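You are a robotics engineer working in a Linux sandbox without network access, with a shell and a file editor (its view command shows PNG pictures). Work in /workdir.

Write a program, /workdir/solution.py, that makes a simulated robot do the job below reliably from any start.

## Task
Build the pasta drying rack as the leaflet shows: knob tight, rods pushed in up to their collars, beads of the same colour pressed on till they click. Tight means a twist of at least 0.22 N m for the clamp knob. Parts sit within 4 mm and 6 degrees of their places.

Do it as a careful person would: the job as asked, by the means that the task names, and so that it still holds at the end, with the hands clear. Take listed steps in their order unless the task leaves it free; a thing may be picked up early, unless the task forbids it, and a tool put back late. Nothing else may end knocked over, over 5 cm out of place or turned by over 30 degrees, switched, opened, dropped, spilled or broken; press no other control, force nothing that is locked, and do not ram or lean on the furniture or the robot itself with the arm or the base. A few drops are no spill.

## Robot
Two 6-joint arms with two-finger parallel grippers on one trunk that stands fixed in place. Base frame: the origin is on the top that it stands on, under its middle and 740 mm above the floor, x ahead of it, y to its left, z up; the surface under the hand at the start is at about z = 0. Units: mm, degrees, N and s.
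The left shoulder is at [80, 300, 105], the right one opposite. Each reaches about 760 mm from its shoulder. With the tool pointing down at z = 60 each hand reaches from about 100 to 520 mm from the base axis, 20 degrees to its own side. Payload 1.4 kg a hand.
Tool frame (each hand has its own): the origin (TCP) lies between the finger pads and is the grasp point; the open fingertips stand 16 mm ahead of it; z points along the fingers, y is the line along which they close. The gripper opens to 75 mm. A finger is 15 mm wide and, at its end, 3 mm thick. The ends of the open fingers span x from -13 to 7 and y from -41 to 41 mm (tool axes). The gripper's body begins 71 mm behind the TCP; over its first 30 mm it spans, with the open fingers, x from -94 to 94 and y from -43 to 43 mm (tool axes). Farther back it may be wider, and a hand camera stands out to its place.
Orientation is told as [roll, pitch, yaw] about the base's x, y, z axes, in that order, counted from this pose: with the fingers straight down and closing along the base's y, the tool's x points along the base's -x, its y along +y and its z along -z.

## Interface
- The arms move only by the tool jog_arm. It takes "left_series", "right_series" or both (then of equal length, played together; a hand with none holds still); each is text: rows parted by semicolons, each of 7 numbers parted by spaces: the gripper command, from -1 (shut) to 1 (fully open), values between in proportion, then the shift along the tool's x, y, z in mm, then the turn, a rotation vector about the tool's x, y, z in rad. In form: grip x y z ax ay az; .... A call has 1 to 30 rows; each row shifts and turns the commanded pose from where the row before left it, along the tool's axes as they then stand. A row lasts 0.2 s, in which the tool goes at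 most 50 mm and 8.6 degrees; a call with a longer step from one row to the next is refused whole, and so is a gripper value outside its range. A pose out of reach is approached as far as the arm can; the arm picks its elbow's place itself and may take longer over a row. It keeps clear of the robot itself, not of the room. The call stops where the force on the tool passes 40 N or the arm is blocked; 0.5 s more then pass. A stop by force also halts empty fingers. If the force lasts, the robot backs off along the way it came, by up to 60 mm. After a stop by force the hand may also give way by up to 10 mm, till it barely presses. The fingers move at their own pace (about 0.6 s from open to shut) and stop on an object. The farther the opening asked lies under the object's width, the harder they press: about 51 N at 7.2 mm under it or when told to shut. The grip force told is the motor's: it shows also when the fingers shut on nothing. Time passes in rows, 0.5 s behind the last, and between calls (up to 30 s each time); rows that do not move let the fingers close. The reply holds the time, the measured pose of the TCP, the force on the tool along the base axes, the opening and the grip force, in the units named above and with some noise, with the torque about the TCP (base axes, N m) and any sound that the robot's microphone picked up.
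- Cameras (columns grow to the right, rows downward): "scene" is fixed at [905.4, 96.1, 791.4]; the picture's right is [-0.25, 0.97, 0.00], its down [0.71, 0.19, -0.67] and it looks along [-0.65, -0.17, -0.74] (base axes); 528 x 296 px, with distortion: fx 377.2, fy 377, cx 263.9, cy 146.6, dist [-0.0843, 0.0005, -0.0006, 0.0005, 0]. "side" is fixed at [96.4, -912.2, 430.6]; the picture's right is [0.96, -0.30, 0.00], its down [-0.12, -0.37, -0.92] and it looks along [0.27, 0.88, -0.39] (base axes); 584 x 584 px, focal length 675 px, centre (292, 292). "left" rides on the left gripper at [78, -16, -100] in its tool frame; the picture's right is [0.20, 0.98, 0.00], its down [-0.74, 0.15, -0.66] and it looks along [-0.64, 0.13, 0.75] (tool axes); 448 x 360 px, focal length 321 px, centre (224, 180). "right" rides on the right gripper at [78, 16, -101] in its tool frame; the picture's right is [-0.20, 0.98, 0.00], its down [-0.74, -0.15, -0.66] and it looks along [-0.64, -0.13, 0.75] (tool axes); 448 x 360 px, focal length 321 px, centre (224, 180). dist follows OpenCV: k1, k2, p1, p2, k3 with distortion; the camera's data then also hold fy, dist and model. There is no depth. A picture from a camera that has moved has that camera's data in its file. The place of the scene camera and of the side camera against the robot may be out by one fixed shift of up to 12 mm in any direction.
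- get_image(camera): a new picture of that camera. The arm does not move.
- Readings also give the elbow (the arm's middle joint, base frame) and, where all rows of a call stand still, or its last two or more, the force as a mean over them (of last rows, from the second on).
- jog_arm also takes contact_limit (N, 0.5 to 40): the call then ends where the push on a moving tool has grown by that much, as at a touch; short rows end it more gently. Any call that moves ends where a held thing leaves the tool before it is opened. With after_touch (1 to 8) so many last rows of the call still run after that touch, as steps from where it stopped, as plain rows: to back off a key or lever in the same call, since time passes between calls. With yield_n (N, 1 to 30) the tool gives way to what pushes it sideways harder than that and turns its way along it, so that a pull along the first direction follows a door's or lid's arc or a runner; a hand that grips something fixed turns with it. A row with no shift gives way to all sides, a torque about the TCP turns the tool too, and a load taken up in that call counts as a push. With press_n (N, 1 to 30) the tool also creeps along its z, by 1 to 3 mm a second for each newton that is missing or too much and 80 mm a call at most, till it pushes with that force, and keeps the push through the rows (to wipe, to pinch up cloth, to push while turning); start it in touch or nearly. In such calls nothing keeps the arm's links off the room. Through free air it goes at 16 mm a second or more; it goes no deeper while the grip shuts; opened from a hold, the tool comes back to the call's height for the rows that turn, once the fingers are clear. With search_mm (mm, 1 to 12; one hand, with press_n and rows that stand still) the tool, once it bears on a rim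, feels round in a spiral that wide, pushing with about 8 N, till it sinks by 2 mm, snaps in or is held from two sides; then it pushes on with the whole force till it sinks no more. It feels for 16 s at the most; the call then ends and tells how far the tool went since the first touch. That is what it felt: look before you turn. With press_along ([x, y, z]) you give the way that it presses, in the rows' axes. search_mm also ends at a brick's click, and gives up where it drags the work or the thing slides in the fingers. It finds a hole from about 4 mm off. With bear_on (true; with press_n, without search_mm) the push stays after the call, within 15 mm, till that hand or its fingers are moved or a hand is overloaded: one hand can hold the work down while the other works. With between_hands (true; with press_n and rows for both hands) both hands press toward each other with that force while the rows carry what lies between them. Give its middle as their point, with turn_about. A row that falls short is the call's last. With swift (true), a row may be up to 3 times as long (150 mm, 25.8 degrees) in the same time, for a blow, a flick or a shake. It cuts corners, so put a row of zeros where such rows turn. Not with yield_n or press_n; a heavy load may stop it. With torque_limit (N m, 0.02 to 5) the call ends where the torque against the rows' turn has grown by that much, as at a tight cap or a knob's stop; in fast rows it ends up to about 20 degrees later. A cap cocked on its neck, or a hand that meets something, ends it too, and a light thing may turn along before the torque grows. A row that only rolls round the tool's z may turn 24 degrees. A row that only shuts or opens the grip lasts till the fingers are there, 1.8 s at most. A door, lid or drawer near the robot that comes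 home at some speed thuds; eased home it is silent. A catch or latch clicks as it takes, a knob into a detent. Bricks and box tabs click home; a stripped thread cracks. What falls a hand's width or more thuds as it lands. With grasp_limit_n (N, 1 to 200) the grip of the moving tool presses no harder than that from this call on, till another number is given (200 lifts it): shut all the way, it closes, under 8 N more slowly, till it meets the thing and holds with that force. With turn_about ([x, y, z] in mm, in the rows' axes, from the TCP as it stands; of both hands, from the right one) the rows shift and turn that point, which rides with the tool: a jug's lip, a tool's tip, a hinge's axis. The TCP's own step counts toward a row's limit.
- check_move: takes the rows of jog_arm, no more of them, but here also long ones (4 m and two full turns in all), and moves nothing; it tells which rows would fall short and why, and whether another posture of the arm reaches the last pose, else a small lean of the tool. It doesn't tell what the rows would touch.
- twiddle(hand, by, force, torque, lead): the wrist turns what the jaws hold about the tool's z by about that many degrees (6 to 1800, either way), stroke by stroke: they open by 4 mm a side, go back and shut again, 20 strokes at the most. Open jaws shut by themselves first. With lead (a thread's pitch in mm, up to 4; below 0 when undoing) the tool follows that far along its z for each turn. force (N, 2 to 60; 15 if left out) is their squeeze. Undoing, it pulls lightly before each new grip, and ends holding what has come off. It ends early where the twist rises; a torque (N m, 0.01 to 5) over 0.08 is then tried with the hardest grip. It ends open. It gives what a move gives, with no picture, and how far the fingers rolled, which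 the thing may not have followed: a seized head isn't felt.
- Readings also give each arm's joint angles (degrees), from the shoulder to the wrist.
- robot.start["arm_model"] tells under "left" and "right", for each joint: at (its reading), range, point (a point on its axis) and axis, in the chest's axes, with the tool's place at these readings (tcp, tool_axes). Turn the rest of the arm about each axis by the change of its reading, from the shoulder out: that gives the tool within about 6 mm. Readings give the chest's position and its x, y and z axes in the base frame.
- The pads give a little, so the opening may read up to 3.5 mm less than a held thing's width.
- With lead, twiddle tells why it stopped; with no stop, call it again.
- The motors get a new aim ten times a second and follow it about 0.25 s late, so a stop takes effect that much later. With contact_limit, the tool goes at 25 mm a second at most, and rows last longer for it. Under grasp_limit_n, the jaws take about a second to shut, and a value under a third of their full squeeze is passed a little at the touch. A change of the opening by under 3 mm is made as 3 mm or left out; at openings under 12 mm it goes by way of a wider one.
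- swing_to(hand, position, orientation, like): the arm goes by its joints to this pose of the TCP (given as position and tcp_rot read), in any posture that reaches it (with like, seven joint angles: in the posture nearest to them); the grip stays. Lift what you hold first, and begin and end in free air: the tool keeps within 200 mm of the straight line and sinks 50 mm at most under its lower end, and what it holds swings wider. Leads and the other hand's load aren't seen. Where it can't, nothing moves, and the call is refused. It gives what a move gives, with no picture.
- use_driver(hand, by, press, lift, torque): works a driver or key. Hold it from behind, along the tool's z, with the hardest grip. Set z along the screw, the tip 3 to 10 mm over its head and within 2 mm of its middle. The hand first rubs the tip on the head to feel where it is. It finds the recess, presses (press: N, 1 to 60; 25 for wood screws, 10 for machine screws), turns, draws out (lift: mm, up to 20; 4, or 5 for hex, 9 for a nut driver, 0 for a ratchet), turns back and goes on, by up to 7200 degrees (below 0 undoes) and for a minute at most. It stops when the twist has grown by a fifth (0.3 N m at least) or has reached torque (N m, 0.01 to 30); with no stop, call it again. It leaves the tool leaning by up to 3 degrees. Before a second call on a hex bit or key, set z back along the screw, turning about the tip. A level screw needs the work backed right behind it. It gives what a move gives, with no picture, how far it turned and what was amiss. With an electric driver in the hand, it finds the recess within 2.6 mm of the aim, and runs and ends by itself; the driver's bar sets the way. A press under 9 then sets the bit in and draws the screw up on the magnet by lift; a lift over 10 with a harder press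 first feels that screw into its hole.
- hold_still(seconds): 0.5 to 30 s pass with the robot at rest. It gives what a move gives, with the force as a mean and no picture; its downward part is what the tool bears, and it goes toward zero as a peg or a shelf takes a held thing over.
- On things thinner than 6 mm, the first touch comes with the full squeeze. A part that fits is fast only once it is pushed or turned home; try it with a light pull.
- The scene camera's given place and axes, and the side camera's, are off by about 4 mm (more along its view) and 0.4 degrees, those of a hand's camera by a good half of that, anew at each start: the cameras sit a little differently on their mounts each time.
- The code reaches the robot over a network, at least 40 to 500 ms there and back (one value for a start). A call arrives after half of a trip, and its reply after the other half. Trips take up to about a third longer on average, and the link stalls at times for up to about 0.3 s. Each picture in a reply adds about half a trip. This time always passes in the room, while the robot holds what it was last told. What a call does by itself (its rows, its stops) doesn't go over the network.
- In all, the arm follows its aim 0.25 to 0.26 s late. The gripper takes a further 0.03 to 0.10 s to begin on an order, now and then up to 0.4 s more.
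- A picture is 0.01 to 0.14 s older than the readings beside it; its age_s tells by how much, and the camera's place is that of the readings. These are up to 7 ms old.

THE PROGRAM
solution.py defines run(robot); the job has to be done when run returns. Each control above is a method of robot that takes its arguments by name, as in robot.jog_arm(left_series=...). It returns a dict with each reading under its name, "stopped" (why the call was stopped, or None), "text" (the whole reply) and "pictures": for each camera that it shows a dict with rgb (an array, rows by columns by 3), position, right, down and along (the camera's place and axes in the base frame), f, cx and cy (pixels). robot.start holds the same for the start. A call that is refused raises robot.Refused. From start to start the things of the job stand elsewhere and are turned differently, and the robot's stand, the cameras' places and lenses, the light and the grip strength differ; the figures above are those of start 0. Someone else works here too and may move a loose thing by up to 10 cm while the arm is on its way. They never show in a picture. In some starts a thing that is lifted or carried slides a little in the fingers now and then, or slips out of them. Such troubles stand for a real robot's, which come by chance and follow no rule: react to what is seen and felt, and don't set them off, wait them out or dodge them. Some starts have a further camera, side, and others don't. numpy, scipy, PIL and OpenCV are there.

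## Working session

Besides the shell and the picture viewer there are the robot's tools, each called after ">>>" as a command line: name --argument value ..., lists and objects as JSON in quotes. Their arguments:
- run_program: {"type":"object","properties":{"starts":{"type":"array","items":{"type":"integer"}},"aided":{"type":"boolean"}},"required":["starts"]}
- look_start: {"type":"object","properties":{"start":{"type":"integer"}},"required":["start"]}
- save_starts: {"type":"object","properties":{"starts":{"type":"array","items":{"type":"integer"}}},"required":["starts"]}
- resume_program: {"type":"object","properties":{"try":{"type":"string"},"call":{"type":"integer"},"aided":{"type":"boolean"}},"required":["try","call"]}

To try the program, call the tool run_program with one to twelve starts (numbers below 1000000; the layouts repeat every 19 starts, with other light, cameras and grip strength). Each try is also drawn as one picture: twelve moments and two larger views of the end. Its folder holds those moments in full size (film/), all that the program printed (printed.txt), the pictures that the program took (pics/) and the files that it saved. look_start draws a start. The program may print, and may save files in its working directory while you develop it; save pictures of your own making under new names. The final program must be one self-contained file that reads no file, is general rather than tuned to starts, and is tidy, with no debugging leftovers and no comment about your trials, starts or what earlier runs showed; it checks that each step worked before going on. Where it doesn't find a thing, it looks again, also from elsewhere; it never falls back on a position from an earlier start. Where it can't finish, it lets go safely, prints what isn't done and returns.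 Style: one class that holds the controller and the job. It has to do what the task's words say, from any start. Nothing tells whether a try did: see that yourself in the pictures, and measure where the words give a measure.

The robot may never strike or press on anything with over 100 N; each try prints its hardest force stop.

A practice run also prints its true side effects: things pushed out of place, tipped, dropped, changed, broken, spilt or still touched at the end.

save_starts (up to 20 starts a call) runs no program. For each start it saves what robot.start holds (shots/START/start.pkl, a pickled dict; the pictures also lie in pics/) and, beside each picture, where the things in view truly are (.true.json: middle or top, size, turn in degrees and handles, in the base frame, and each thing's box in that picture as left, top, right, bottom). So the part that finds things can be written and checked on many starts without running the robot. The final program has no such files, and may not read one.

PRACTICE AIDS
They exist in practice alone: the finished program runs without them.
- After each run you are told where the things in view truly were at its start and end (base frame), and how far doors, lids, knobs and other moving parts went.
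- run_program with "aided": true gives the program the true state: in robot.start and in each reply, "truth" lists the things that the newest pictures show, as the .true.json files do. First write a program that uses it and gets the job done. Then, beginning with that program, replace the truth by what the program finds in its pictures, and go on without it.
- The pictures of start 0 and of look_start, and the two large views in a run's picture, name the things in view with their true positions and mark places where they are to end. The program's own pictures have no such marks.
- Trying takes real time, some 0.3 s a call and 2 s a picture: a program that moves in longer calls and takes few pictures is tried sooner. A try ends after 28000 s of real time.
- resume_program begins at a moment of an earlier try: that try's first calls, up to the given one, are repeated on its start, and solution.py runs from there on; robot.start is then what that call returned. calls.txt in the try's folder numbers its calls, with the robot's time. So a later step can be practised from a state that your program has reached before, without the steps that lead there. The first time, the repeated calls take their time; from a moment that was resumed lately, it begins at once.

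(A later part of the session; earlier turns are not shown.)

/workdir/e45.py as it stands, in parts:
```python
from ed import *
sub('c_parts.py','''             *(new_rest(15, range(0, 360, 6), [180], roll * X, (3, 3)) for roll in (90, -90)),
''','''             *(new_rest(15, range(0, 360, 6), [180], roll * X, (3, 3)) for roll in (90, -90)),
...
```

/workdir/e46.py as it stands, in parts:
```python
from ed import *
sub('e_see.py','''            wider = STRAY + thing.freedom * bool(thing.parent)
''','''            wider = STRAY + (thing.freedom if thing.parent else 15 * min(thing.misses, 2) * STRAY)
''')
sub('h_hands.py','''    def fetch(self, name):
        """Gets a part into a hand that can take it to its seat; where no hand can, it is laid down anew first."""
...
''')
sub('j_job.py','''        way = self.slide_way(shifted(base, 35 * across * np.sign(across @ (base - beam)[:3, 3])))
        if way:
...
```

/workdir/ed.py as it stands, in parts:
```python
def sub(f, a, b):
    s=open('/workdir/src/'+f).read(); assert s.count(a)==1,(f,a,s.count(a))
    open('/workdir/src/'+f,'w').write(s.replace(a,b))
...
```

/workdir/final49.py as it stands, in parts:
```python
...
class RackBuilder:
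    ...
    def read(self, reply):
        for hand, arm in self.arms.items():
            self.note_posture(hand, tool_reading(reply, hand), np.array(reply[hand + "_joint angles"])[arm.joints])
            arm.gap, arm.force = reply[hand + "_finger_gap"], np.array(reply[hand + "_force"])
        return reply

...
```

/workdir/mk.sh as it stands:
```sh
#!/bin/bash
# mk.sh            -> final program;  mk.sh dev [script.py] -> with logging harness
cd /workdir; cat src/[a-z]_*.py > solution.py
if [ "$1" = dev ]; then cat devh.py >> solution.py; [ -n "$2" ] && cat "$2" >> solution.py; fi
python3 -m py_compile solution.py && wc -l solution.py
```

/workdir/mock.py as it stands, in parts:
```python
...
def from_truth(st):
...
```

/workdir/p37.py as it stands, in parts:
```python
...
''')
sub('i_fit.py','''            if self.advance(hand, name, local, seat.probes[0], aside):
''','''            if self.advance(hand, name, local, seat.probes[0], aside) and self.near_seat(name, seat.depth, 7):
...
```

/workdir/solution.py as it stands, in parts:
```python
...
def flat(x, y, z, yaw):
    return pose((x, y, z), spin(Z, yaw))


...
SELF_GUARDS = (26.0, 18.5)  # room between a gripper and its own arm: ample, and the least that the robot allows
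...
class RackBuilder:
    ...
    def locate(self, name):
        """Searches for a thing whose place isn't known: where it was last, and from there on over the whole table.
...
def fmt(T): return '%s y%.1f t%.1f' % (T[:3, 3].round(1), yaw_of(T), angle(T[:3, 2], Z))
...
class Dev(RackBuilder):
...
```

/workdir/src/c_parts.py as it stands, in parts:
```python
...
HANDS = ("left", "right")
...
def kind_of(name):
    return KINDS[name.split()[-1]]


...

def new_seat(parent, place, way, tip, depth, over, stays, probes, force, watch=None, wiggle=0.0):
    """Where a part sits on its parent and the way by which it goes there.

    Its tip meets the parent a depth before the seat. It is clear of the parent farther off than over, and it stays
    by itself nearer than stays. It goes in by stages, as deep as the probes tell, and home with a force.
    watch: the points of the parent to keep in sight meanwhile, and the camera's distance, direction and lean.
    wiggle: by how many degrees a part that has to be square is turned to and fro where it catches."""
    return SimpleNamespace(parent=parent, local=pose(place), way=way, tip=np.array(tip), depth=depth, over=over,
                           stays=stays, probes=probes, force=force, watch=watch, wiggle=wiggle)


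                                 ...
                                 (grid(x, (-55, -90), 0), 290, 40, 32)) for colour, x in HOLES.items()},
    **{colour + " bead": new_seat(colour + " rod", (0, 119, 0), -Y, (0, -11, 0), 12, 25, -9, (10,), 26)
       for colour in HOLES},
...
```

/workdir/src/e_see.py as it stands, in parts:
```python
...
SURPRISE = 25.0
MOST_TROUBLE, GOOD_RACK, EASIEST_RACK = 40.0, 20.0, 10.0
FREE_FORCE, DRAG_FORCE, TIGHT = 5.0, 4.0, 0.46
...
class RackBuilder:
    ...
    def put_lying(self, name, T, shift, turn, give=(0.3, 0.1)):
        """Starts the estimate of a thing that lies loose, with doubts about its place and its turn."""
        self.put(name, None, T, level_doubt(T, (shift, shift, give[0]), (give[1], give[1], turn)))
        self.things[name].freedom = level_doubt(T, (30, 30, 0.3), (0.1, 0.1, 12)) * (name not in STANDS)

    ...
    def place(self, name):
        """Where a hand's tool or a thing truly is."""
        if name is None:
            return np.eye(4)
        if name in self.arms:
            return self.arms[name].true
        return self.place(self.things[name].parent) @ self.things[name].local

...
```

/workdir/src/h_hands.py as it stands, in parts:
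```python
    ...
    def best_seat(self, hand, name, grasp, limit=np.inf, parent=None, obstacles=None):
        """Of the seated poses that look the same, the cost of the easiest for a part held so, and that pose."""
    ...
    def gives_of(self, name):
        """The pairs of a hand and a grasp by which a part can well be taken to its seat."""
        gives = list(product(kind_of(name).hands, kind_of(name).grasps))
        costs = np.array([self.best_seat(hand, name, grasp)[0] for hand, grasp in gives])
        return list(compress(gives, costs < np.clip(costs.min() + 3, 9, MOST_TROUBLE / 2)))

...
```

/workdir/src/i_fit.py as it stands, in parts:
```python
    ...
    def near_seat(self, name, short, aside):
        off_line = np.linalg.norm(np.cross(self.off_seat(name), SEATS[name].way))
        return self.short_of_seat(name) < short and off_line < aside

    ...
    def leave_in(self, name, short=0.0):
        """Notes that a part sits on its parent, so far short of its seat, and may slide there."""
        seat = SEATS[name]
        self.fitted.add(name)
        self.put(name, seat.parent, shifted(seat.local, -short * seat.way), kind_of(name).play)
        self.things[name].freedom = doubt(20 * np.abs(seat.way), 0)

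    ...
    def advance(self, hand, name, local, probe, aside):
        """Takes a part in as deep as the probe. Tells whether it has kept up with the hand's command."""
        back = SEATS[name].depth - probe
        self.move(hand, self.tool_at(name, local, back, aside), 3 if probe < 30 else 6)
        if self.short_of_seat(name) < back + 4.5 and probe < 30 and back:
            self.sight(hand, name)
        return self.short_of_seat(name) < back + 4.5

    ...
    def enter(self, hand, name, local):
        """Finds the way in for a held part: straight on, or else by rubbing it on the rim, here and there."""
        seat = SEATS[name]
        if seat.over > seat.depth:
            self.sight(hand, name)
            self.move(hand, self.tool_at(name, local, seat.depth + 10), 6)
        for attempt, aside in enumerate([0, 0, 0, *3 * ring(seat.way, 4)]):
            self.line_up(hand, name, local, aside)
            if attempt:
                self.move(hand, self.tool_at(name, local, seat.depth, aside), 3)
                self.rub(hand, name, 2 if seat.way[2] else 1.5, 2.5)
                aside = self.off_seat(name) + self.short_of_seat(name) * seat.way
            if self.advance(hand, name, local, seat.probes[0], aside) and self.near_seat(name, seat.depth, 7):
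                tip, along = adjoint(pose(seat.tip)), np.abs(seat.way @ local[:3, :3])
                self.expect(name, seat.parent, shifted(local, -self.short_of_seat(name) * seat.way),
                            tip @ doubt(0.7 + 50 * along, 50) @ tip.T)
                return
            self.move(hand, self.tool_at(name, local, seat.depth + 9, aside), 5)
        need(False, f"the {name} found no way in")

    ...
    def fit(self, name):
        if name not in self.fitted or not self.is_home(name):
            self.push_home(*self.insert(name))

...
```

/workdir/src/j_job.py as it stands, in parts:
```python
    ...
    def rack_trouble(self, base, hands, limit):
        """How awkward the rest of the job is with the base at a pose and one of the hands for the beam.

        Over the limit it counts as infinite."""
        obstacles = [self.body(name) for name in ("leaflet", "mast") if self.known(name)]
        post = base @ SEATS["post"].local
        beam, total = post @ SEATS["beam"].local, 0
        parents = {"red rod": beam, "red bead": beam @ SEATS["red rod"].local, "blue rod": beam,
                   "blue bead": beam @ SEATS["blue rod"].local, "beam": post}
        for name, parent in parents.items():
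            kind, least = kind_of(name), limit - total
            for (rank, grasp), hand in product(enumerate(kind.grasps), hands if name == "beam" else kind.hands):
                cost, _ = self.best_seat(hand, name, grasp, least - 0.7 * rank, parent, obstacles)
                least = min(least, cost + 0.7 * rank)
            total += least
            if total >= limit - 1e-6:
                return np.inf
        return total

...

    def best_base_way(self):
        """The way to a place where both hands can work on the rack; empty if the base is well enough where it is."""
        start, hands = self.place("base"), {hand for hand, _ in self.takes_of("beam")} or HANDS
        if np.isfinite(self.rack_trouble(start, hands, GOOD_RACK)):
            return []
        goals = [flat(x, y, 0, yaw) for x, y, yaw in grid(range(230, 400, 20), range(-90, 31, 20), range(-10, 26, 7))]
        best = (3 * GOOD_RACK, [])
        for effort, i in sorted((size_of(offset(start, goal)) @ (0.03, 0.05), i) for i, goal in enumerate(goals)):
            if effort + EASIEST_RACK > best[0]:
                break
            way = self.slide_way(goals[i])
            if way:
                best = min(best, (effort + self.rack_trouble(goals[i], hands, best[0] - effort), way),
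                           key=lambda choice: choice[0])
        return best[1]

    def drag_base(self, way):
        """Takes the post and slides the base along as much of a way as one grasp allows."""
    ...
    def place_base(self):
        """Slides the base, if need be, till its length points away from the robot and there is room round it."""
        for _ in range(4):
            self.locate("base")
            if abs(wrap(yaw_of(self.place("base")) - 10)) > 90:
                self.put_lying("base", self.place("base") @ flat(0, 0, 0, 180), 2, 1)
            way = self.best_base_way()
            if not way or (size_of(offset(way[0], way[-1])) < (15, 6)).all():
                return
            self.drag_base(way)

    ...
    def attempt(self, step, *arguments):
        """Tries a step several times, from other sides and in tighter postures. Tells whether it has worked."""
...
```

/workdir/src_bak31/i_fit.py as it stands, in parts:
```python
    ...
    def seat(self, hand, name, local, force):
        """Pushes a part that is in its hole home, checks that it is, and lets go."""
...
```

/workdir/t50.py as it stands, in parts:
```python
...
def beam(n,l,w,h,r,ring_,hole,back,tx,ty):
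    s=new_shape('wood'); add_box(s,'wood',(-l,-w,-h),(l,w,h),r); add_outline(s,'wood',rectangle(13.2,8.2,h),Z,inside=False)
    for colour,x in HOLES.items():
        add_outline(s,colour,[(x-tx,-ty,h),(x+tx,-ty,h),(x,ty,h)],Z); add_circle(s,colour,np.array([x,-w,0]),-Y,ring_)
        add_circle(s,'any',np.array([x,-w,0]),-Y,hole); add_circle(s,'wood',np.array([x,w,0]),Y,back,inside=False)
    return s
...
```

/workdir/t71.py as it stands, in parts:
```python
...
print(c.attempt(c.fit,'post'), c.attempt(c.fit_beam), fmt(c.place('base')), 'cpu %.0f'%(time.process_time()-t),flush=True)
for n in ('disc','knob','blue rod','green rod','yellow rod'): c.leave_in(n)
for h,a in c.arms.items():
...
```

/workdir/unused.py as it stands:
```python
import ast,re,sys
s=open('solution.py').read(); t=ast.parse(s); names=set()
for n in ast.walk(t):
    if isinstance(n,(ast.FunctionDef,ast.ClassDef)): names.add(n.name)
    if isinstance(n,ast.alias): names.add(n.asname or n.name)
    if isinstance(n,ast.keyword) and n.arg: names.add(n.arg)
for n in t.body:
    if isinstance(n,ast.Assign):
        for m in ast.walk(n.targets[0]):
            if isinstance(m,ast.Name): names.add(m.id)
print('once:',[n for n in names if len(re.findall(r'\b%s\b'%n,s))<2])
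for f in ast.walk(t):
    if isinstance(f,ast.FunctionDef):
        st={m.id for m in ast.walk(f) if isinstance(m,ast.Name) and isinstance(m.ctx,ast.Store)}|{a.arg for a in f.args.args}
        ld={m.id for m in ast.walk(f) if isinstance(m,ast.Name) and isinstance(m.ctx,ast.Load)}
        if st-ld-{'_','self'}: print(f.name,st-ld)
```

```bash
cd /workdir && pkill -f t72.py; cat > p50.py <<'E'
from ed import *
sub('h_hands.py','''        """The pairs of a hand and a grasp by which a part can well be taken to its seat."""
        gives = list(product(kind_of(name).hands, kind_of(name).grasps))
        costs = np.array([self.best_seat(hand, name, grasp)[0] for hand, grasp in gives])
        return list(compress(gives, costs < np.clip(costs.min() + 3, 9, MOST_TROUBLE / 2)))''','''        """The pairs of a hand and a grasp that take a part to its seat: the easiest, or in tight postures all."""
        gives = list(product(kind_of(name).hands, kind_of(name).grasps))
        costs = np.array([self.best_seat(hand, name, grasp)[0] for hand, grasp in gives])
        margin = np.inf if self.guard == min(SELF_GUARDS) else 3
        return list(compress(gives, costs < np.clip(costs.min() + margin, 9, MOST_TROUBLE / 2)))''')
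sub('j_job.py','def best_base_way(self):','def best_base_way(self, good):')
sub('j_job.py','self.rack_trouble(start, hands, GOOD_RACK)','self.rack_trouble(start, hands, good)')
sub('j_job.py','''        for _ in range(4):
            self.locate("base")
            if abs''','''        for good in (GOOD_RACK, *[BETTER_RACK] * 3):
            self.locate("base")
            if abs''')
sub('j_job.py','way = self.best_base_way()','way = self.best_base_way(good)')
sub('e_see.py','MOST_TROUBLE, GOOD_RACK, EASIEST_RACK = 40.0, 20.0, 10.0','MOST_TROUBLE, GOOD_RACK, BETTER_RACK, EASIEST_RACK = 40.0, 20.0, 16.5, 10.0')
sub('c_parts.py','watch=None, wiggle=0.0):','watch=None, wiggle=0.0, stray=7.0):')
sub('c_parts.py','''to and fro where it catches."""''','''to and fro where it catches.
    stray: how far off its line the tip may seem once it is in; any farther off, it has gone past the hole."""''')
sub('c_parts.py','watch=watch, wiggle=wiggle)','watch=watch, wiggle=wiggle, stray=stray)')
sub('c_parts.py','12, 25, -9, (10,), 26)','12, 25, -9, (10,), 26, stray=3.7)')
sub('i_fit.py','''            if self.advance(hand, name, local, seat.probes[0], aside) and self.near_seat(name, seat.depth, 7):''','''            if self.advance(hand, name, local, seat.probes[0], aside) and self.near_seat(name, seat.depth, seat.stray):''')
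E
python3 p50.py; ./mk.sh; awk 'length>120' solution.py; cat > t72.py <<'E'
from mock import *
c=from_truth(2); g=Dev.attempt.__globals__; g['LOG']=open('v/mock72.txt','w')
for n in ('post','beam','disc','knob','blue rod','green rod','yellow rod'): c.leave_in(n)
c.put_lying('base',flat(255,-76,0,-1),1,.3)
name='red rod'; t=time.process_time()
lay=c.lay; c.lay=lambda h,nm,T,r:(print('   lay',h,fmt(T),flush=True),lay(h,nm,T,r))
pick=c.pick; c.pick=lambda h,nm,q:(print('   pick',h,fmt(q),flush=True),pick(h,nm,q))
c.guard=18.5; c.swerve=0
c.fit(name); print('done',time.process_time()-t)
E
cat > t73.py <<'E'
from mock import *
c=from_truth(2); g=Dev.attempt.__globals__; g['LOG']=open('v/mock73.txt','w')
c.leave_in('post'); c.put_lying('base',flat(255,-76,0,-1),1,.3); t=time.process_time()
w=c.best_base_way(16.5); print(fmt(w[-1]) if w else None,time.process_time()-t,flush=True)
c.drag_base(w); print(fmt(c.place('base')),c.rack_trouble(c.place('base'),HANDS,60))
E
head -20 off.py; (timeout 70 python3 t73.py > v/t73.out 2>&1 &); timeout 70 python3 t72.py; cat v/t73.out
```

```text
2379 solution.py
# offline: load the whole source + harness, replay recorded calls
import sys,glob,pickle,os
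for _f in sorted(glob.glob('/workdir/src/[a-y]_*.py')): globals().setdefault('_src',[]).append(open(_f).read())
exec(compile(''.join(_src)+open('/workdir/devh.py').read(),'src','exec'))
from mont import mont
from lib import load
from dev import draw,rundir,tpose
from shapes_dev import NAMES
LOG=sys.stdout; CKS=False
def runlog(n,st=None):
    L=pickle.load(open(rundir(n,st)+'/log.pkl','rb'))
    for c in L['calls']:
        for p in c[3].get('pictures',{}).values():
            if 'jpg' in p: p['rgb']=cv2.imdecode(p['jpg'],1)
    return L
class Replay:
    Refused=RuntimeError
    def __init__(s,L): s.start=L['start']; s.it=iter(L['calls']); s.fake=not any(c[2].get('camera')=='scene' for c in L['calls'])
    def __getattr__(s,k):
        def call(**kw):
   pick right [  0. -48.   1.] y-90.0 t180.0
done 3.2866503270000003
```

```bash
cd /workdir && sed -i 's/flat(255,-76,0,-1)/flat(255,-76,0,-3)/' t72.py && timeout 80 python3 t72.py 2>&1 | tail -8; cat v/t73.out
```

```text
   pick right [ 0. 10. 11.] y-90.0 t180.0
   lay right [140.   55.    8.6] y-15.0 t1.3
   pick right [ -0.  -49.8  10.3] y-90.0 t160.0
done 15.616505874
[290. -50.   0.] y-3.0 t0.0 18.511553199
[288.7 -51.7   0. ] y-3.0 t0.0 12.289345849622599
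```

```bash
cd /workdir && ./mk.sh && cp -r src src_bak51 && cp solution.py final51.py && awk 'length>120' solution.py; python3 unused.py; python3 -c "import ast;ast.parse(open('solution.py').read())"; grep -c "DEV HARNESS" solution.py; diff final49.py solution.py | grep -c '^[<>]'; pgrep -fa "t7[0-9].py"
```

```text
2379 solution.py
once: ['torque_limit', 'endpoint', 'borderMode', 'maxsize', 'indices', '__init__', 'run', 'return_predecessors', 'indexing', 'return_index']
0
26
```

>>> run_program --starts '[192,183,157,158,159,163,165,167,170,190]'

```text
start 192: the program ran to its end; ended at 1298 s after 676 calls; force stops 0; side effects: none; picture: runs/051_start192/film.png
truly, at the start (base frame, mm): pasta rack base middle [220.0, -96.0, 15.0], turned -91.0 degrees; pasta rack post middle [406.0, 244.0, 95.0], turned -91.0 degrees; pasta rack beam middle [322.0, 81.0, 29.0], turned -91.0 degrees; clamp disc middle [351.0, 245.0, 22.0], turned -91.0 degrees; red drying rod middle [297.0, -368.0, 29.0], turned 8.0 degrees; yellow drying rod middle [347.0, -361.0, 29.0], turned 8.0 degrees; green drying rod middle [396.0, -354.0, 29.0], turned 8.0 degrees; blue drying rod middle [248.0, -375.0, 29.0], turned 8.0 degrees; clamp knob middle [346.0, 151.0, 31.0], turned -2.0 degrees; red end bead middle [239.0, 173.0, 26.0], turned 158.0 degrees; yellow end bead middle [294.0, 171.0, 26.0], turned 158.0 degrees; green end bead middle [241.0, 248.0, 26.0], turned 158.0 degrees; blue end bead middle [296.0, 246.0, 26.0], turned 158.0 degrees; pasta rack parts holder middle [324.0, 161.0, 9.0], turned -91.0 degrees; rod holder middle [321.0, -365.0, 15.0], turned -82.0 degrees; pasta drying rack leaflet middle [561.0, -96.0, 133.0], turned -90.0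 degrees
truly, at the end (base frame, mm): pasta rack base middle [266.0, -67.0, 15.0], turned -92.0 degrees; pasta rack post middle [266.0, -67.0, 99.0], turned -93.0 degrees; pasta rack beam middle [266.0, -67.0, 151.0], turned -95.0 degrees; clamp disc middle [266.0, -67.0, 170.0], turned -143.0 degrees; red drying rod middle [178.0, -61.0, 150.0], turned 176.0 degrees; yellow drying rod middle [224.0, -64.0, 150.0], turned 176.0 degrees; green drying rod middle [308.0, -71.0, 150.0], turned -4.0 degrees; blue drying rod middle [354.0, -75.0, 150.0], turned -5.0 degrees; clamp knob middle [266.0, -67.0, 191.0], turned -112.0 degrees; red end bead middle [187.0, 58.0, 150.0], turned -1.0 degrees; yellow end bead middle [233.0, 54.0, 150.0], turned -3.0 degrees; green end bead middle [317.0, 48.0, 150.0], turned -4.0 degrees; blue end bead middle [366.0, 44.0, 150.0], turned -5.0 degrees; rod holder middle [321.0, -365.0, 15.0], turned -82.0 degrees; pasta rack parts holder middle [324.0, 161.0, 9.0], turned -91.0 degrees; pasta drying rack leaflet middle [561.0, -96.0, 133.0], turned -90.0 degrees
Trouble: there is no room to turn the red rod round
Trouble: there is no room to turn the red rod round

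start 183: the program ran to its end; ended at 1022 s after 633 calls; force stops 0; side effects: none; picture: runs/051_start183/film.png
truly, at the start (base frame, mm): pasta rack base middle [348.0, -32.0, 15.0], turned -86.0 degrees; pasta rack post middle [475.0, 280.0, 95.0], turned -90.0 degrees; pasta rack beam middle [395.0, 115.0, 29.0], turned -90.0 degrees; clamp disc middle [417.0, 291.0, 22.0], turned 14.0 degrees; red drying rod middle [359.0, -285.0, 29.0], turned 4.0 degrees; yellow drying rod middle [409.0, -281.0, 29.0], turned 4.0 degrees; green drying rod middle [459.0, -278.0, 29.0], turned 4.0 degrees; blue drying rod middle [309.0, -288.0, 29.0], turned 4.0 degrees; clamp knob middle [468.0, 179.0, 31.0], turned 144.0 degrees; red end bead middle [310.0, 205.0, 26.0], turned 160.0 degrees; yellow end bead middle [365.0, 205.0, 26.0], turned 160.0 degrees; green end bead middle [310.0, 280.0, 26.0], turned 160.0 degrees; blue end bead middle [365.0, 280.0, 26.0], turned 160.0 degrees; rod holder middle [383.0, -283.0, 15.0], turned -86.0 degrees; pasta rack parts holder middle [395.0, 195.0, 9.0], turned -90.0 degrees; pasta drying rack leaflet middle [615.0, -40.0, 133.0], turned -90.0 degrees
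truly, at the end (base frame, mm): pasta rack base middle [348.0, -32.0, 15.0], turned -86.0 degrees; pasta rack post middle [348.0, -32.0, 99.0], turned -87.0 degrees; pasta rack beam middle [348.0, -32.0, 151.0], turned -88.0 degrees; clamp disc middle [348.0, -32.0, 170.0], turned -52.0 degrees; red drying rod middle [260.0, -35.0, 150.0], turned 3.0 degrees; yellow drying rod middle [306.0, -33.0, 150.0], turned -178.0 degrees; green drying rod middle [391.0, -31.0, 150.0], turned 2.0 degrees; blue drying rod middle [436.0, -30.0, 150.0], turned -179.0 degrees; clamp knob middle [348.0, -32.0, 191.0], turned 28.0 degrees; red end bead middle [255.0, 84.0, 150.0], turned 4.0 degrees; yellow end bead middle [303.0, 86.0, 150.0], turned 3.0 degrees; green end bead middle [387.0, 88.0, 150.0], turned 3.0 degrees; blue end bead middle [434.0, 89.0, 150.0], turned -180.0 degrees; rod holder middle [385.0, -283.0, 15.0], turned -86.0 degrees; pasta rack parts holder middle [395.0, 195.0, 9.0], turned -90.0 degrees

start 157: the program ran to its end; ended at 1054 s after 611 calls; force stops 0; side effects: none; picture: runs/051_start157/film.png
truly, at the start (base frame, mm): pasta rack base middle [312.0, -37.0, 15.0], turned -83.0 degrees; pasta rack post middle [413.0, 276.0, 95.0], turned -90.0 degrees; pasta rack beam middle [332.0, 112.0, 29.0], turned -90.0 degrees; clamp disc middle [358.0, 276.0, 22.0], turned -90.0 degrees; red drying rod middle [316.0, -284.0, 29.0], turned 2.0 degrees; yellow drying rod middle [366.0, -283.0, 29.0], turned 2.0 degrees; green drying rod middle [416.0, -281.0, 29.0], turned 2.0 degrees; blue drying rod middle [266.0, -286.0, 29.0], turned 2.0 degrees; clamp knob middle [349.0, 204.0, 31.0], turned -55.0 degrees;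 red end bead middle [248.0, 202.0, 26.0], turned 159.0 degrees; yellow end bead middle [303.0, 202.0, 26.0], turned 159.0 degrees; green end bead middle [248.0, 277.0, 26.0], turned 159.0 degrees; blue end bead middle [303.0, 277.0, 26.0], turned 159.0 degrees; rod holder middle [340.0, -284.0, 15.0], turned -88.0 degrees; pasta rack parts holder middle [332.0, 192.0, 9.0], turned -90.0 degrees; pasta drying rack leaflet middle [565.0, -40.0, 133.0], turned -90.0 degrees
truly, at the end (base frame, mm): pasta rack base middle [313.0, -37.0, 15.0], turned -83.0 degrees; pasta rack post middle [313.0, -37.0, 99.0], turned -84.0 degrees; pasta rack beam middle [313.0, -37.0, 151.0], turned -85.0 degrees; clamp disc middle [313.0, -37.0, 170.0], turned -153.0 degrees; red drying rod middle [225.0, -45.0, 150.0], turned 6.0 degrees; yellow drying rod middle [271.0, -41.0, 150.0], turned -174.0 degrees; green drying rod middle [355.0, -33.0, 150.0], turned 5.0 degrees; blue drying rod middle [400.0, -29.0, 150.0], turned -176.0 degrees; clamp knob middle [313.0, -37.0, 191.0], turned -156.0 degrees; red end bead middle [212.0, 74.0, 150.0], turned 8.0 degrees; yellow end bead middle [258.0, 78.0, 150.0], turned 21.0 degrees; green end bead middle [344.0, 86.0, 150.0], turned 6.0 degrees; blue end bead middle [392.0, 90.0, 150.0], turned 7.0 degrees; rod holder middle [341.0, -284.0, 15.0], turned -88.0 degrees; pasta rack parts holder middle [332.0, 192.0, 9.0], turned -90.0 degrees; pasta drying rack leaflet middle [565.0, -40.0, 133.0], turned -90.0 degrees
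Trouble: the knob is not where it was

start 158: the program ran to its end; ended at 1027 s after 622 calls; force stops 0; side effects: none; picture: runs/051_start158/film.png
truly, at the start (base frame, mm): pasta rack base middle [387.0, -1.0, 15.0], turned -93.0 degrees; pasta rack post middle [452.0, 331.0, 95.0], turned -86.0 degrees; pasta rack beam middle [385.0, 160.0, 29.0], turned -86.0 degrees; clamp disc middle [491.0, 264.0, 22.0], turned 158.0 degrees; red drying rod middle [369.0, -305.0, 29.0], turned -3.0 degrees; yellow drying rod middle [419.0, -308.0, 29.0], turned -3.0 degrees; green drying rod middle [469.0, -311.0, 29.0], turned -3.0 degrees; blue drying rod middle [319.0, -302.0, 29.0], turned -3.0 degrees; clamp knob middle [396.0, 239.0, 31.0], turned -30.0 degrees; red end bead middle [293.0, 244.0, 26.0], turned 164.0 degrees; yellow end bead middle [348.0, 248.0, 26.0], turned 164.0 degrees; green end bead middle [288.0, 318.0, 26.0], turned 164.0 degrees; blue end bead middle [342.0, 322.0, 26.0], turned 164.0 degrees; rod holder middle [393.0, -306.0, 15.0], turned -93.0 degrees; pasta rack parts holder middle [379.0, 240.0, 9.0], turned -86.0 degrees; pasta drying rack leaflet middle [617.0, -1.0, 133.0], turned -91.0 degrees
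truly, at the end (base frame, mm): pasta rack base middle [387.0, -1.0, 15.0], turned -93.0 degrees; pasta rack post middle [387.0, 0.0, 99.0], turned -93.0 degrees; pasta rack beam middle [387.0, 0.0, 151.0], turned -95.0 degrees; clamp disc middle [388.0, 0.0, 170.0], turned 101.0 degrees; red drying rod middle [299.0, 7.0, 150.0], turned -4.0 degrees; yellow drying rod middle [345.0, 3.0, 150.0], turned -4.0 degrees; green drying rod middle [429.0, -4.0, 150.0], turned -4.0 degrees; blue drying rod middle [475.0, -8.0, 150.0], turned 175.0 degrees; clamp knob middle [387.0, 0.0, 191.0], turned -136.0 degrees; red end bead middle [308.0, 125.0, 150.0], turned -4.0 degrees; yellow end bead middle [353.0, 122.0, 150.0], turned -2.0 degrees; green end bead middle [437.0, 115.0, 150.0], turned 176.0 degrees; blue end bead middle [485.0, 111.0, 150.0], turned 175.0 degrees; rod holder middle [393.0, -306.0, 15.0], turned -94.0 degrees; pasta rack parts holder middle [379.0, 240.0, 9.0], turned -86.0 degrees

start 159: the program ran to its end; ended at 1043 s after 642 calls; force stops 0; side effects: none; picture: runs/051_start159/film.png
truly, at the start (base frame, mm): pasta rack base middle [365.0, 19.0, 15.0], turned -96.0 degrees; pasta rack post middle [460.0, 330.0, 95.0], turned -89.0 degrees; pasta rack beam middle [384.0, 164.0, 29.0], turned -89.0 degrees; clamp disc middle [405.0, 329.0, 22.0], turned -89.0 degrees; red drying rod middle [373.0, -308.0, 29.0], turned -1.0 degrees; yellow drying rod middle [423.0, -308.0, 29.0], turned -1.0 degrees; green drying rod middle [473.0, -309.0, 29.0], turned -1.0 degrees; blue drying rod middle [323.0, -307.0, 29.0], turned -1.0 degrees; clamp knob middle [449.0, 236.0, 31.0], turned 77.0 degrees; red end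 bead middle [297.0, 252.0, 26.0], turned 161.0 degrees; yellow end bead middle [352.0, 253.0, 26.0], turned 161.0 degrees; green end bead middle [295.0, 327.0, 26.0], turned 161.0 degrees; blue end bead middle [350.0, 328.0, 26.0], turned 161.0 degrees; rod holder middle [398.0, -308.0, 15.0], turned -91.0 degrees; pasta rack parts holder middle [382.0, 244.0, 9.0], turned -89.0 degrees; pasta drying rack leaflet middle [615.0, 10.0, 133.0], turned -90.0 degrees
truly, at the end (base frame, mm): pasta rack base middle [365.0, 19.0, 15.0], turned -96.0 degrees; pasta rack post middle [365.0, 19.0, 99.0], turned -97.0 degrees; pasta rack beam middle [365.0, 19.0, 151.0], turned -99.0 degrees; clamp disc middle [365.0, 18.0, 170.0], turned -134.0 degrees; red drying rod middle [278.0, 32.0, 150.0], turned -8.0 degrees; yellow drying rod middle [324.0, 25.0, 150.0], turned -8.0 degrees; green drying rod middle [407.0, 13.0, 150.0], turned -9.0 degrees; blue drying rod middle [453.0, 5.0, 150.0], turned 170.0 degrees; clamp knob middle [365.0, 19.0, 191.0], turned -19.0 degrees; red end bead middle [296.0, 150.0, 150.0], turned 171.0 degrees; yellow end bead middle [342.0, 143.0, 150.0], turned 171.0 degrees; green end bead middle [425.0, 130.0, 150.0], turned 171.0 degrees; blue end bead middle [472.0, 123.0, 150.0], turned 170.0 degrees; rod holder middle [398.0, -308.0, 15.0], turned -91.0 degrees; pasta rack parts holder middle [382.0, 244.0, 9.0], turned -89.0 degrees

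start 163: the program ran to its end; ended at 1655 s after 795 calls; force stops 1, the hardest at 40 N; side effects: none; picture: runs/051_start163/film.png
truly, at the start (base frame, mm): pasta rack base middle [370.0, -91.0, 15.0], turned -85.0 degrees; pasta rack post middle [452.0, 232.0, 95.0], turned -91.0 degrees; pasta rack beam middle [371.0, 67.0, 29.0], turned -90.0 degrees; clamp disc middle [397.0, 232.0, 22.0], turned -90.0 degrees; red drying rod middle [369.0, -388.0, 29.0], turned -3.0 degrees; yellow drying rod middle [419.0, -390.0, 29.0], turned -3.0 degrees; green drying rod middle [469.0, -392.0, 29.0], turned -3.0 degrees; blue drying rod middle [319.0, -385.0, 29.0], turned -3.0 degrees; clamp knob middle [389.0, 142.0, 31.0], turned 39.0 degrees; red end bead middle [286.0, 158.0, 26.0], turned 159.0 degrees; yellow end bead middle [341.0, 158.0, 26.0], turned 159.0 degrees; green end bead middle [287.0, 233.0, 26.0], turned 159.0 degrees; blue end bead middle [342.0, 233.0, 26.0], turned 159.0 degrees; pasta rack parts holder middle [371.0, 147.0, 9.0], turned -90.0 degrees; rod holder middle [393.0, -389.0, 15.0], turned -93.0 degrees; pasta drying rack leaflet middle [615.0, -90.0, 133.0], turned -90.0 degrees
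truly, at the end (base frame, mm): pasta rack base middle [370.0, -90.0, 15.0], turned -85.0 degrees; pasta rack post middle [370.0, -91.0, 99.0], turned -85.0 degrees; pasta rack beam middle [370.0, -90.0, 151.0], turned -85.0 degrees; clamp disc middle [370.0, -90.0, 170.0], turned -137.0 degrees; red drying rod middle [282.0, -99.0, 150.0], turned 6.0 degrees; yellow drying rod middle [328.0, -95.0, 150.0], turned -175.0 degrees; green drying rod middle [412.0, -87.0, 150.0], turned 5.0 degrees; blue drying rod middle [458.0, -83.0, 150.0], turned -176.0 degrees; clamp knob middle [370.0, -91.0, 191.0], turned -61.0 degrees; red end bead middle [271.0, 20.0, 150.0], turned 25.0 degrees; yellow end bead middle [318.0, 24.0, 150.0], turned 8.0 degrees; green end bead middle [401.0, 32.0, 150.0], turned 6.0 degrees; blue end bead middle [449.0, 35.0, 150.0], turned 6.0 degrees; rod holder middle [393.0, -389.0, 15.0], turned -93.0 degrees; pasta rack parts holder middle [371.0, 147.0, 9.0], turned -90.0 degrees; pasta drying rack leaflet middle [615.0, -90.0, 133.0], turned -90.0 degrees
Trouble: the green bead is not where it was
Trouble: the green bead found no way in

start 165: the program ran to its end; ended at 1179 s after 613 calls; force stops 0; side effects: none; picture: runs/051_start165/film.png
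truly, at the start (base frame, mm): pasta rack base middle [305.0, -79.0, 15.0], turned -90.0 degrees; pasta rack post middle [418.0, 250.0, 95.0], turned -88.0 degrees; pasta rack beam middle [266.0, 73.0, 29.0], turned -99.0 degrees; clamp disc middle [417.0, 85.0, 22.0], turned 97.0 degrees; red drying rod middle [308.0, -393.0, 29.0], turned -9.0 degrees; yellow drying rod middle [357.0, -401.0, 29.0], turned -9.0 degrees; green drying rod middle [407.0, -409.0, 29.0], turned -9.0 degrees; blue drying rod middle [259.0, -385.0, 29.0], turned -9.0 degrees; clamp knob middle [423.0, 159.0, 31.0], turned -71.0 degrees; red end bead middle [255.0, 170.0, 26.0], turned 162.0 degrees; yellow end bead middle [310.0, 171.0, 26.0], turned 162.0 degrees; green end bead middle [253.0, 245.0, 26.0], turned 162.0 degrees; blue end bead middle [308.0, 246.0, 26.0], turned 162.0 degrees; rod holder middle [332.0, -397.0, 15.0], turned -99.0 degrees; pasta rack parts holder middle [340.0, 162.0, 9.0], turned -88.0 degrees; pasta drying rack leaflet middle [565.0, -90.0, 133.0], turned -90.0 degrees
truly, at the end (base frame, mm): pasta rack base middle [305.0, -78.0, 15.0], turned -90.0 degrees; pasta rack post middle [305.0, -78.0, 99.0], turned -91.0 degrees; pasta rack beam middle [305.0, -78.0, 151.0], turned -92.0 degrees; clamp disc middle [305.0, -78.0, 170.0], turned 56.0 degrees; red drying rod middle [217.0, -75.0, 150.0], turned 177.0 degrees; yellow drying rod middle [263.0, -77.0, 150.0], turned 178.0 degrees; green drying rod middle [347.0, -81.0, 150.0], turned -3.0 degrees; blue drying rod middle [393.0, -82.0, 150.0], turned 177.0 degrees; clamp knob middle [305.0, -78.0, 191.0], turned 165.0 degrees; red end bead middle [222.0, 44.0, 150.0], turned 177.0 degrees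; yellow end bead middle [267.0, 42.0, 150.0], turned 0.0 degrees; green end bead middle [352.0, 38.0, 150.0], turned 176.0 degrees; blue end bead middle [400.0, 37.0, 150.0], turned 175.0 degrees; rod holder middle [334.0, -397.0, 15.0], turned -99.0 degrees; pasta rack parts holder middle [340.0, 162.0, 9.0], turned -88.0 degrees; pasta drying rack leaflet middle [565.0, -90.0, 133.0], turned -90.0 degrees

start 167: the program ran to its end; ended at 1170 s after 636 calls; force stops 0; side effects: none; picture: runs/051_start167/film.png
truly, at the start (base frame, mm): pasta rack base middle [273.0, -34.0, 15.0], turned 104.0 degrees; pasta rack post middle [475.0, 280.0, 95.0], turned -90.0 degrees; pasta rack beam middle [395.0, 115.0, 29.0], turned -90.0 degrees; clamp disc middle [431.0, 216.0, 22.0], turned 147.0 degrees; red drying rod middle [354.0, -315.0, 29.0], turned 5.0 degrees; yellow drying rod middle [404.0, -311.0, 29.0], turned 5.0 degrees; green drying rod middle [454.0, -307.0, 29.0], turned 5.0 degrees; blue drying rod middle [305.0, -319.0, 29.0], turned 5.0 degrees; clamp knob middle [504.0, 207.0, 31.0], turned 156.0 degrees; red end bead middle [310.0, 205.0, 26.0], turned 160.0 degrees; yellow end bead middle [365.0, 205.0, 26.0], turned 160.0 degrees; green end bead middle [310.0, 280.0, 26.0], turned 160.0 degrees; blue end bead middle [365.0, 280.0, 26.0], turned 160.0 degrees; rod holder middle [379.0, -313.0, 15.0], turned -85.0 degrees; pasta rack parts holder middle [395.0, 195.0, 9.0], turned -90.0 degrees; pasta drying rack leaflet middle [615.0, -40.0, 133.0], turned -90.0 degrees
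truly, at the end (base frame, mm): pasta rack base middle [273.0, -34.0, 15.0], turned 104.0 degrees; pasta rack post middle [273.0, -34.0, 99.0], turned -77.0 degrees; pasta rack beam middle [273.0, -34.0, 151.0], turned -78.0 degrees; clamp disc middle [274.0, -33.0, 170.0], turned 92.0 degrees; red drying rod middle [187.0, -52.0, 150.0], turned -168.0 degrees; yellow drying rod middle [233.0, -42.0, 150.0], turned -169.0 degrees; green drying rod middle [314.0, -25.0, 150.0], turned 12.0 degrees; blue drying rod middle [360.0, -16.0, 150.0], turned 12.0 degrees; clamp knob middle [273.0, -34.0, 191.0], turned 30.0 degrees; red end bead middle [161.0, 65.0, 150.0], turned 14.0 degrees; yellow end bead middle [209.0, 74.0, 150.0], turned 13.0 degrees; green end bead middle [289.0, 91.0, 150.0], turned 13.0 degrees; blue end bead middle [336.0, 101.0, 150.0], turned 16.0 degrees; rod holder middle [379.0, -313.0, 15.0], turned -85.0 degrees; pasta rack parts holder middle [395.0, 195.0, 9.0], turned -90.0 degrees

start 170: the program ran to its end; ended at 1150 s after 624 calls; force stops 0; side effects: none; picture: runs/051_start170/film.png
truly, at the start (base frame, mm): pasta rack base middle [284.0, -92.0, 15.0], turned 76.0 degrees; pasta rack post middle [454.0, 239.0, 95.0], turned -87.0 degrees; pasta rack beam middle [384.0, 70.0, 29.0], turned -87.0 degrees; clamp disc middle [400.0, 236.0, 22.0], turned -87.0 degrees; red drying rod middle [354.0, -380.0, 29.0], turned 0.0 degrees; yellow drying rod middle [404.0, -380.0, 29.0], turned 0.0 degrees; green drying rod middle [454.0, -380.0, 29.0], turned 0.0 degrees; blue drying rod middle [304.0, -380.0, 29.0], turned 0.0 degrees; clamp knob middle [456.0, 182.0, 31.0], turned -176.0 degrees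; red end bead middle [294.0, 155.0, 26.0], turned 163.0 degrees; yellow end bead middle [349.0, 158.0, 26.0], turned 163.0 degrees; green end bead middle [290.0, 230.0, 26.0], turned 163.0 degrees; blue end bead middle [345.0, 233.0, 26.0], turned 163.0 degrees; pasta rack parts holder middle [379.0, 150.0, 9.0], turned -87.0 degrees; rod holder middle [379.0, -380.0, 15.0], turned -90.0 degrees; pasta drying rack leaflet middle [615.0, -90.0, 133.0], turned -90.0 degrees
truly, at the end (base frame, mm): pasta rack base middle [293.0, -86.0, 15.0], turned 81.0 degrees; pasta rack post middle [294.0, -86.0, 99.0], turned -100.0 degrees; pasta rack beam middle [294.0, -86.0, 151.0], turned -101.0 degrees; clamp disc middle [294.0, -86.0, 170.0], turned -136.0 degrees; red drying rod middle [207.0, -69.0, 150.0], turned 170.0 degrees; yellow drying rod middle [252.0, -78.0, 150.0], turned -10.0 degrees; green drying rod middle [334.0, -94.0, 150.0], turned -10.0 degrees; blue drying rod middle [380.0, -103.0, 150.0], turned -12.0 degrees; clamp knob middle [294.0, -86.0, 191.0], turned 66.0 degrees; red end bead middle [228.0, 48.0, 150.0], turned -9.0 degrees; yellow end bead middle [273.0, 39.0, 150.0], turned -8.0 degrees; green end bead middle [356.0, 23.0, 150.0], turned 27.0 degrees; blue end bead middle [404.0, 14.0, 150.0], turned 156.0 degrees; rod holder middle [379.0, -380.0, 15.0], turned -90.0 degrees; pasta rack parts holder middle [379.0, 150.0, 9.0], turned -87.0 degrees; pasta drying rack leaflet middle [615.0, -90.0, 133.0], turned -90.0 degrees

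start 190: the program ran to its end; ended at 1124 s after 586 calls; force stops 0; side effects: none; picture: runs/051_start190/film.png
truly, at the start (base frame, mm): pasta rack base middle [394.0, -35.0, 15.0], turned 1.0 degrees; pasta rack post middle [475.0, 280.0, 95.0], turned -90.0 degrees; pasta rack beam middle [395.0, 115.0, 29.0], turned -90.0 degrees; clamp disc middle [420.0, 280.0, 22.0], turned -90.0 degrees; red drying rod middle [355.0, -346.0, 29.0], turned 5.0 degrees; yellow drying rod middle [405.0, -342.0, 29.0], turned 5.0 degrees; green drying rod middle [455.0, -337.0, 29.0], turned 5.0 degrees; blue drying rod middle [305.0, -351.0, 29.0], turned 5.0 degrees; clamp knob middle [484.0, 178.0, 31.0], turned 113.0 degrees; red end bead middle [310.0, 205.0, 26.0], turned 160.0 degrees; yellow end bead middle [365.0, 205.0, 26.0], turned 160.0 degrees; green end bead middle [310.0, 280.0, 26.0], turned 160.0 degrees; blue end bead middle [365.0, 280.0, 26.0], turned 160.0 degrees; rod holder middle [379.0, -344.0, 15.0], turned -85.0 degrees; pasta rack parts holder middle [395.0, 195.0, 9.0], turned -90.0 degrees; pasta drying rack leaflet middle [615.0, -40.0, 133.0], turned -90.0 degrees
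truly, at the end (base frame, mm): pasta rack base middle [364.0, -75.0, 15.0], turned -95.0 degrees; pasta rack post middle [364.0, -75.0, 99.0], turned 85.0 degrees; pasta rack beam middle [364.0, -75.0, 151.0], turned -96.0 degrees; clamp disc middle [364.0, -75.0, 170.0], turned -133.0 degrees; red drying rod middle [277.0, -66.0, 151.0], turned -17.0 degrees; yellow drying rod middle [322.0, -71.0, 151.0], turned -175.0 degrees; green drying rod middle [406.0, -80.0, 150.0], turned -6.0 degrees; blue drying rod middle [451.0, -85.0, 150.0], turned 173.0 degrees; clamp knob middle [364.0, -75.0, 191.0], turned -1.0 degrees; red end bead middle [430.0, -69.0, 41.0], turned -138.0 degrees; yellow end bead middle [517.0, -15.0, 10.0], turned -108.0 degrees; green end bead middle [419.0, 38.0, 150.0], turned 174.0 degrees; blue end bead middle [466.0, 33.0, 150.0], turned 173.0 degrees; rod holder middle [381.0, -344.0, 15.0], turned -85.0 degrees; pasta rack parts holder middle [435.0, 125.0, 9.0], turned -93.0 degrees
Trouble: the disc is not where it was
Trouble: the yellow bead is not where it was
Trouble: no hand can move the yellow bead
Trouble: no hand can move the yellow bead
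Trouble: no hand can move the yellow bead
Trouble: no hand can move the yellow bead
Trouble: no hand can move the yellow bead
Trouble: no hand can move the yellow bead
Trouble: no hand can move the yellow bead
Trouble: no hand can move the yellow bead
Trouble: no hand can move the yellow bead
Not done: yellow bead, red bead, last check of the blue rod, last check of the green rod, last check of the yellow rod, last check of the red rod
```

```bash
cd /workdir && cmp solution.py runs/051_start190/solution.py && echo same && python3 - <<'E'
import numpy as np
# start: base, post, beam(x,y,yaw), disc, knob, rods red/yellow/green/blue, beads red/yellow/green/blue
D={192:[(266,-67),(266,-67),(266,-67,-95),(266,-67),(266,-67),[(178,-61),(224,-64),(308,-71),(354,-75)],[(187,58),(233,54),(317,48),(366,44)]],
183:[(348,-32),(348,-32),(348,-32,-88),(348,-32),(348,-32),[(260,-35),(306,-33),(391,-31),(436,-30)],[(255,84),(303,86),(387,88),(434,89)]],
157:[(313,-37),(313,-37),(313,-37,-85),(313,-37),(313,-37),[(225,-45),(271,-41),(355,-33),(400,-29)],[(212,74),(258,78),(344,86),(392,90)]],
158:[(387,-1),(387,0),(387,0,-95),(388,0),(387,0),[(299,7),(345,3),(429,-4),(475,-8)],[(308,125),(353,122),(437,115),(485,111)]],
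159:[(365,19),(365,19),(365,19,-99),(365,18),(365,19),[(278,32),(324,25),(407,13),(453,5)],[(296,150),(342,143),(425,130),(472,123)]],
163:[(370,-90),(370,-91),(370,-90,-85),(370,-90),(370,-91),[(282,-99),(328,-95),(412,-87),(458,-83)],[(271,20),(318,24),(401,32),(449,35)]],
165:[(305,-78),(305,-78),(305,-78,-92),(305,-78),(305,-78),[(217,-75),(263,-77),(347,-81),(393,-82)],[(222,44),(267,42),(352,38),(400,37)]],
167:[(273,-34),(273,-34),(273,-34,-78),(274,-33),(273,-34),[(187,-52),(233,-42),(314,-25),(360,-16)],[(161,65),(209,74),(289,91),(336,101)]],
170:[(293,-86),(294,-86),(294,-86,-101),(294,-86),(294,-86),[(207,-69),(252,-78),(334,-94),(380,-103)],[(228,48),(273,39),(356,23),(404,14)]]}
for s,(b,p,bm,d,k,R,B) in D.items():
    a=np.radians(bm[2]+90); u=np.array([np.cos(a),np.sin(a)]); v=np.array([-u[1],u[0]]); c=np.array(bm[:2])
    want=[c+x*u for x in (-88,-42,42,88)]
    print(s,'rods off %.1f'%max(np.linalg.norm(np.array(r)-w) for r,w in zip(R,want)),'beads off %.1f'%max(np.linalg.norm(np.array(r)-w-119*v) for r,w in zip(B,want)),'bead-rod',[round(float(np.linalg.norm(np.subtract(x,y))),1) for x,y in zip(B,R)])
E
grep -iv "jog_arm$\|get_image$" runs/051_start163/calls.txt | head
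```

```text
same
192 rods off 1.7 beads off 2.1 bead-rod [119.3, 118.3, 119.3, 119.6]
183 rods off 1.1 beads off 2.4 bead-rod [119.1, 119.0, 119.1, 119.0]
157 rods off 0.7 beads off 3.0 bead-rod [119.7, 119.7, 119.5, 119.3]
158 rods off 0.7 beads off 2.5 bead-rod [118.3, 119.3, 119.3, 119.4]
159 rods off 1.1 beads off 1.5 bead-rod [119.4, 119.4, 118.4, 119.5]
163 rods off 1.4 beads off 2.1 bead-rod [119.5, 119.4, 119.5, 118.3]
165 rods off 1.5 beads off 3.0 bead-rod [119.1, 119.1, 119.1, 119.2]
167 rods off 1.3 beads off 1.9 bead-rod [119.9, 118.5, 118.7, 119.4]
170 rods off 1.2 beads off 2.5 bead-rod [118.9, 118.9, 119.1, 119.4]
```

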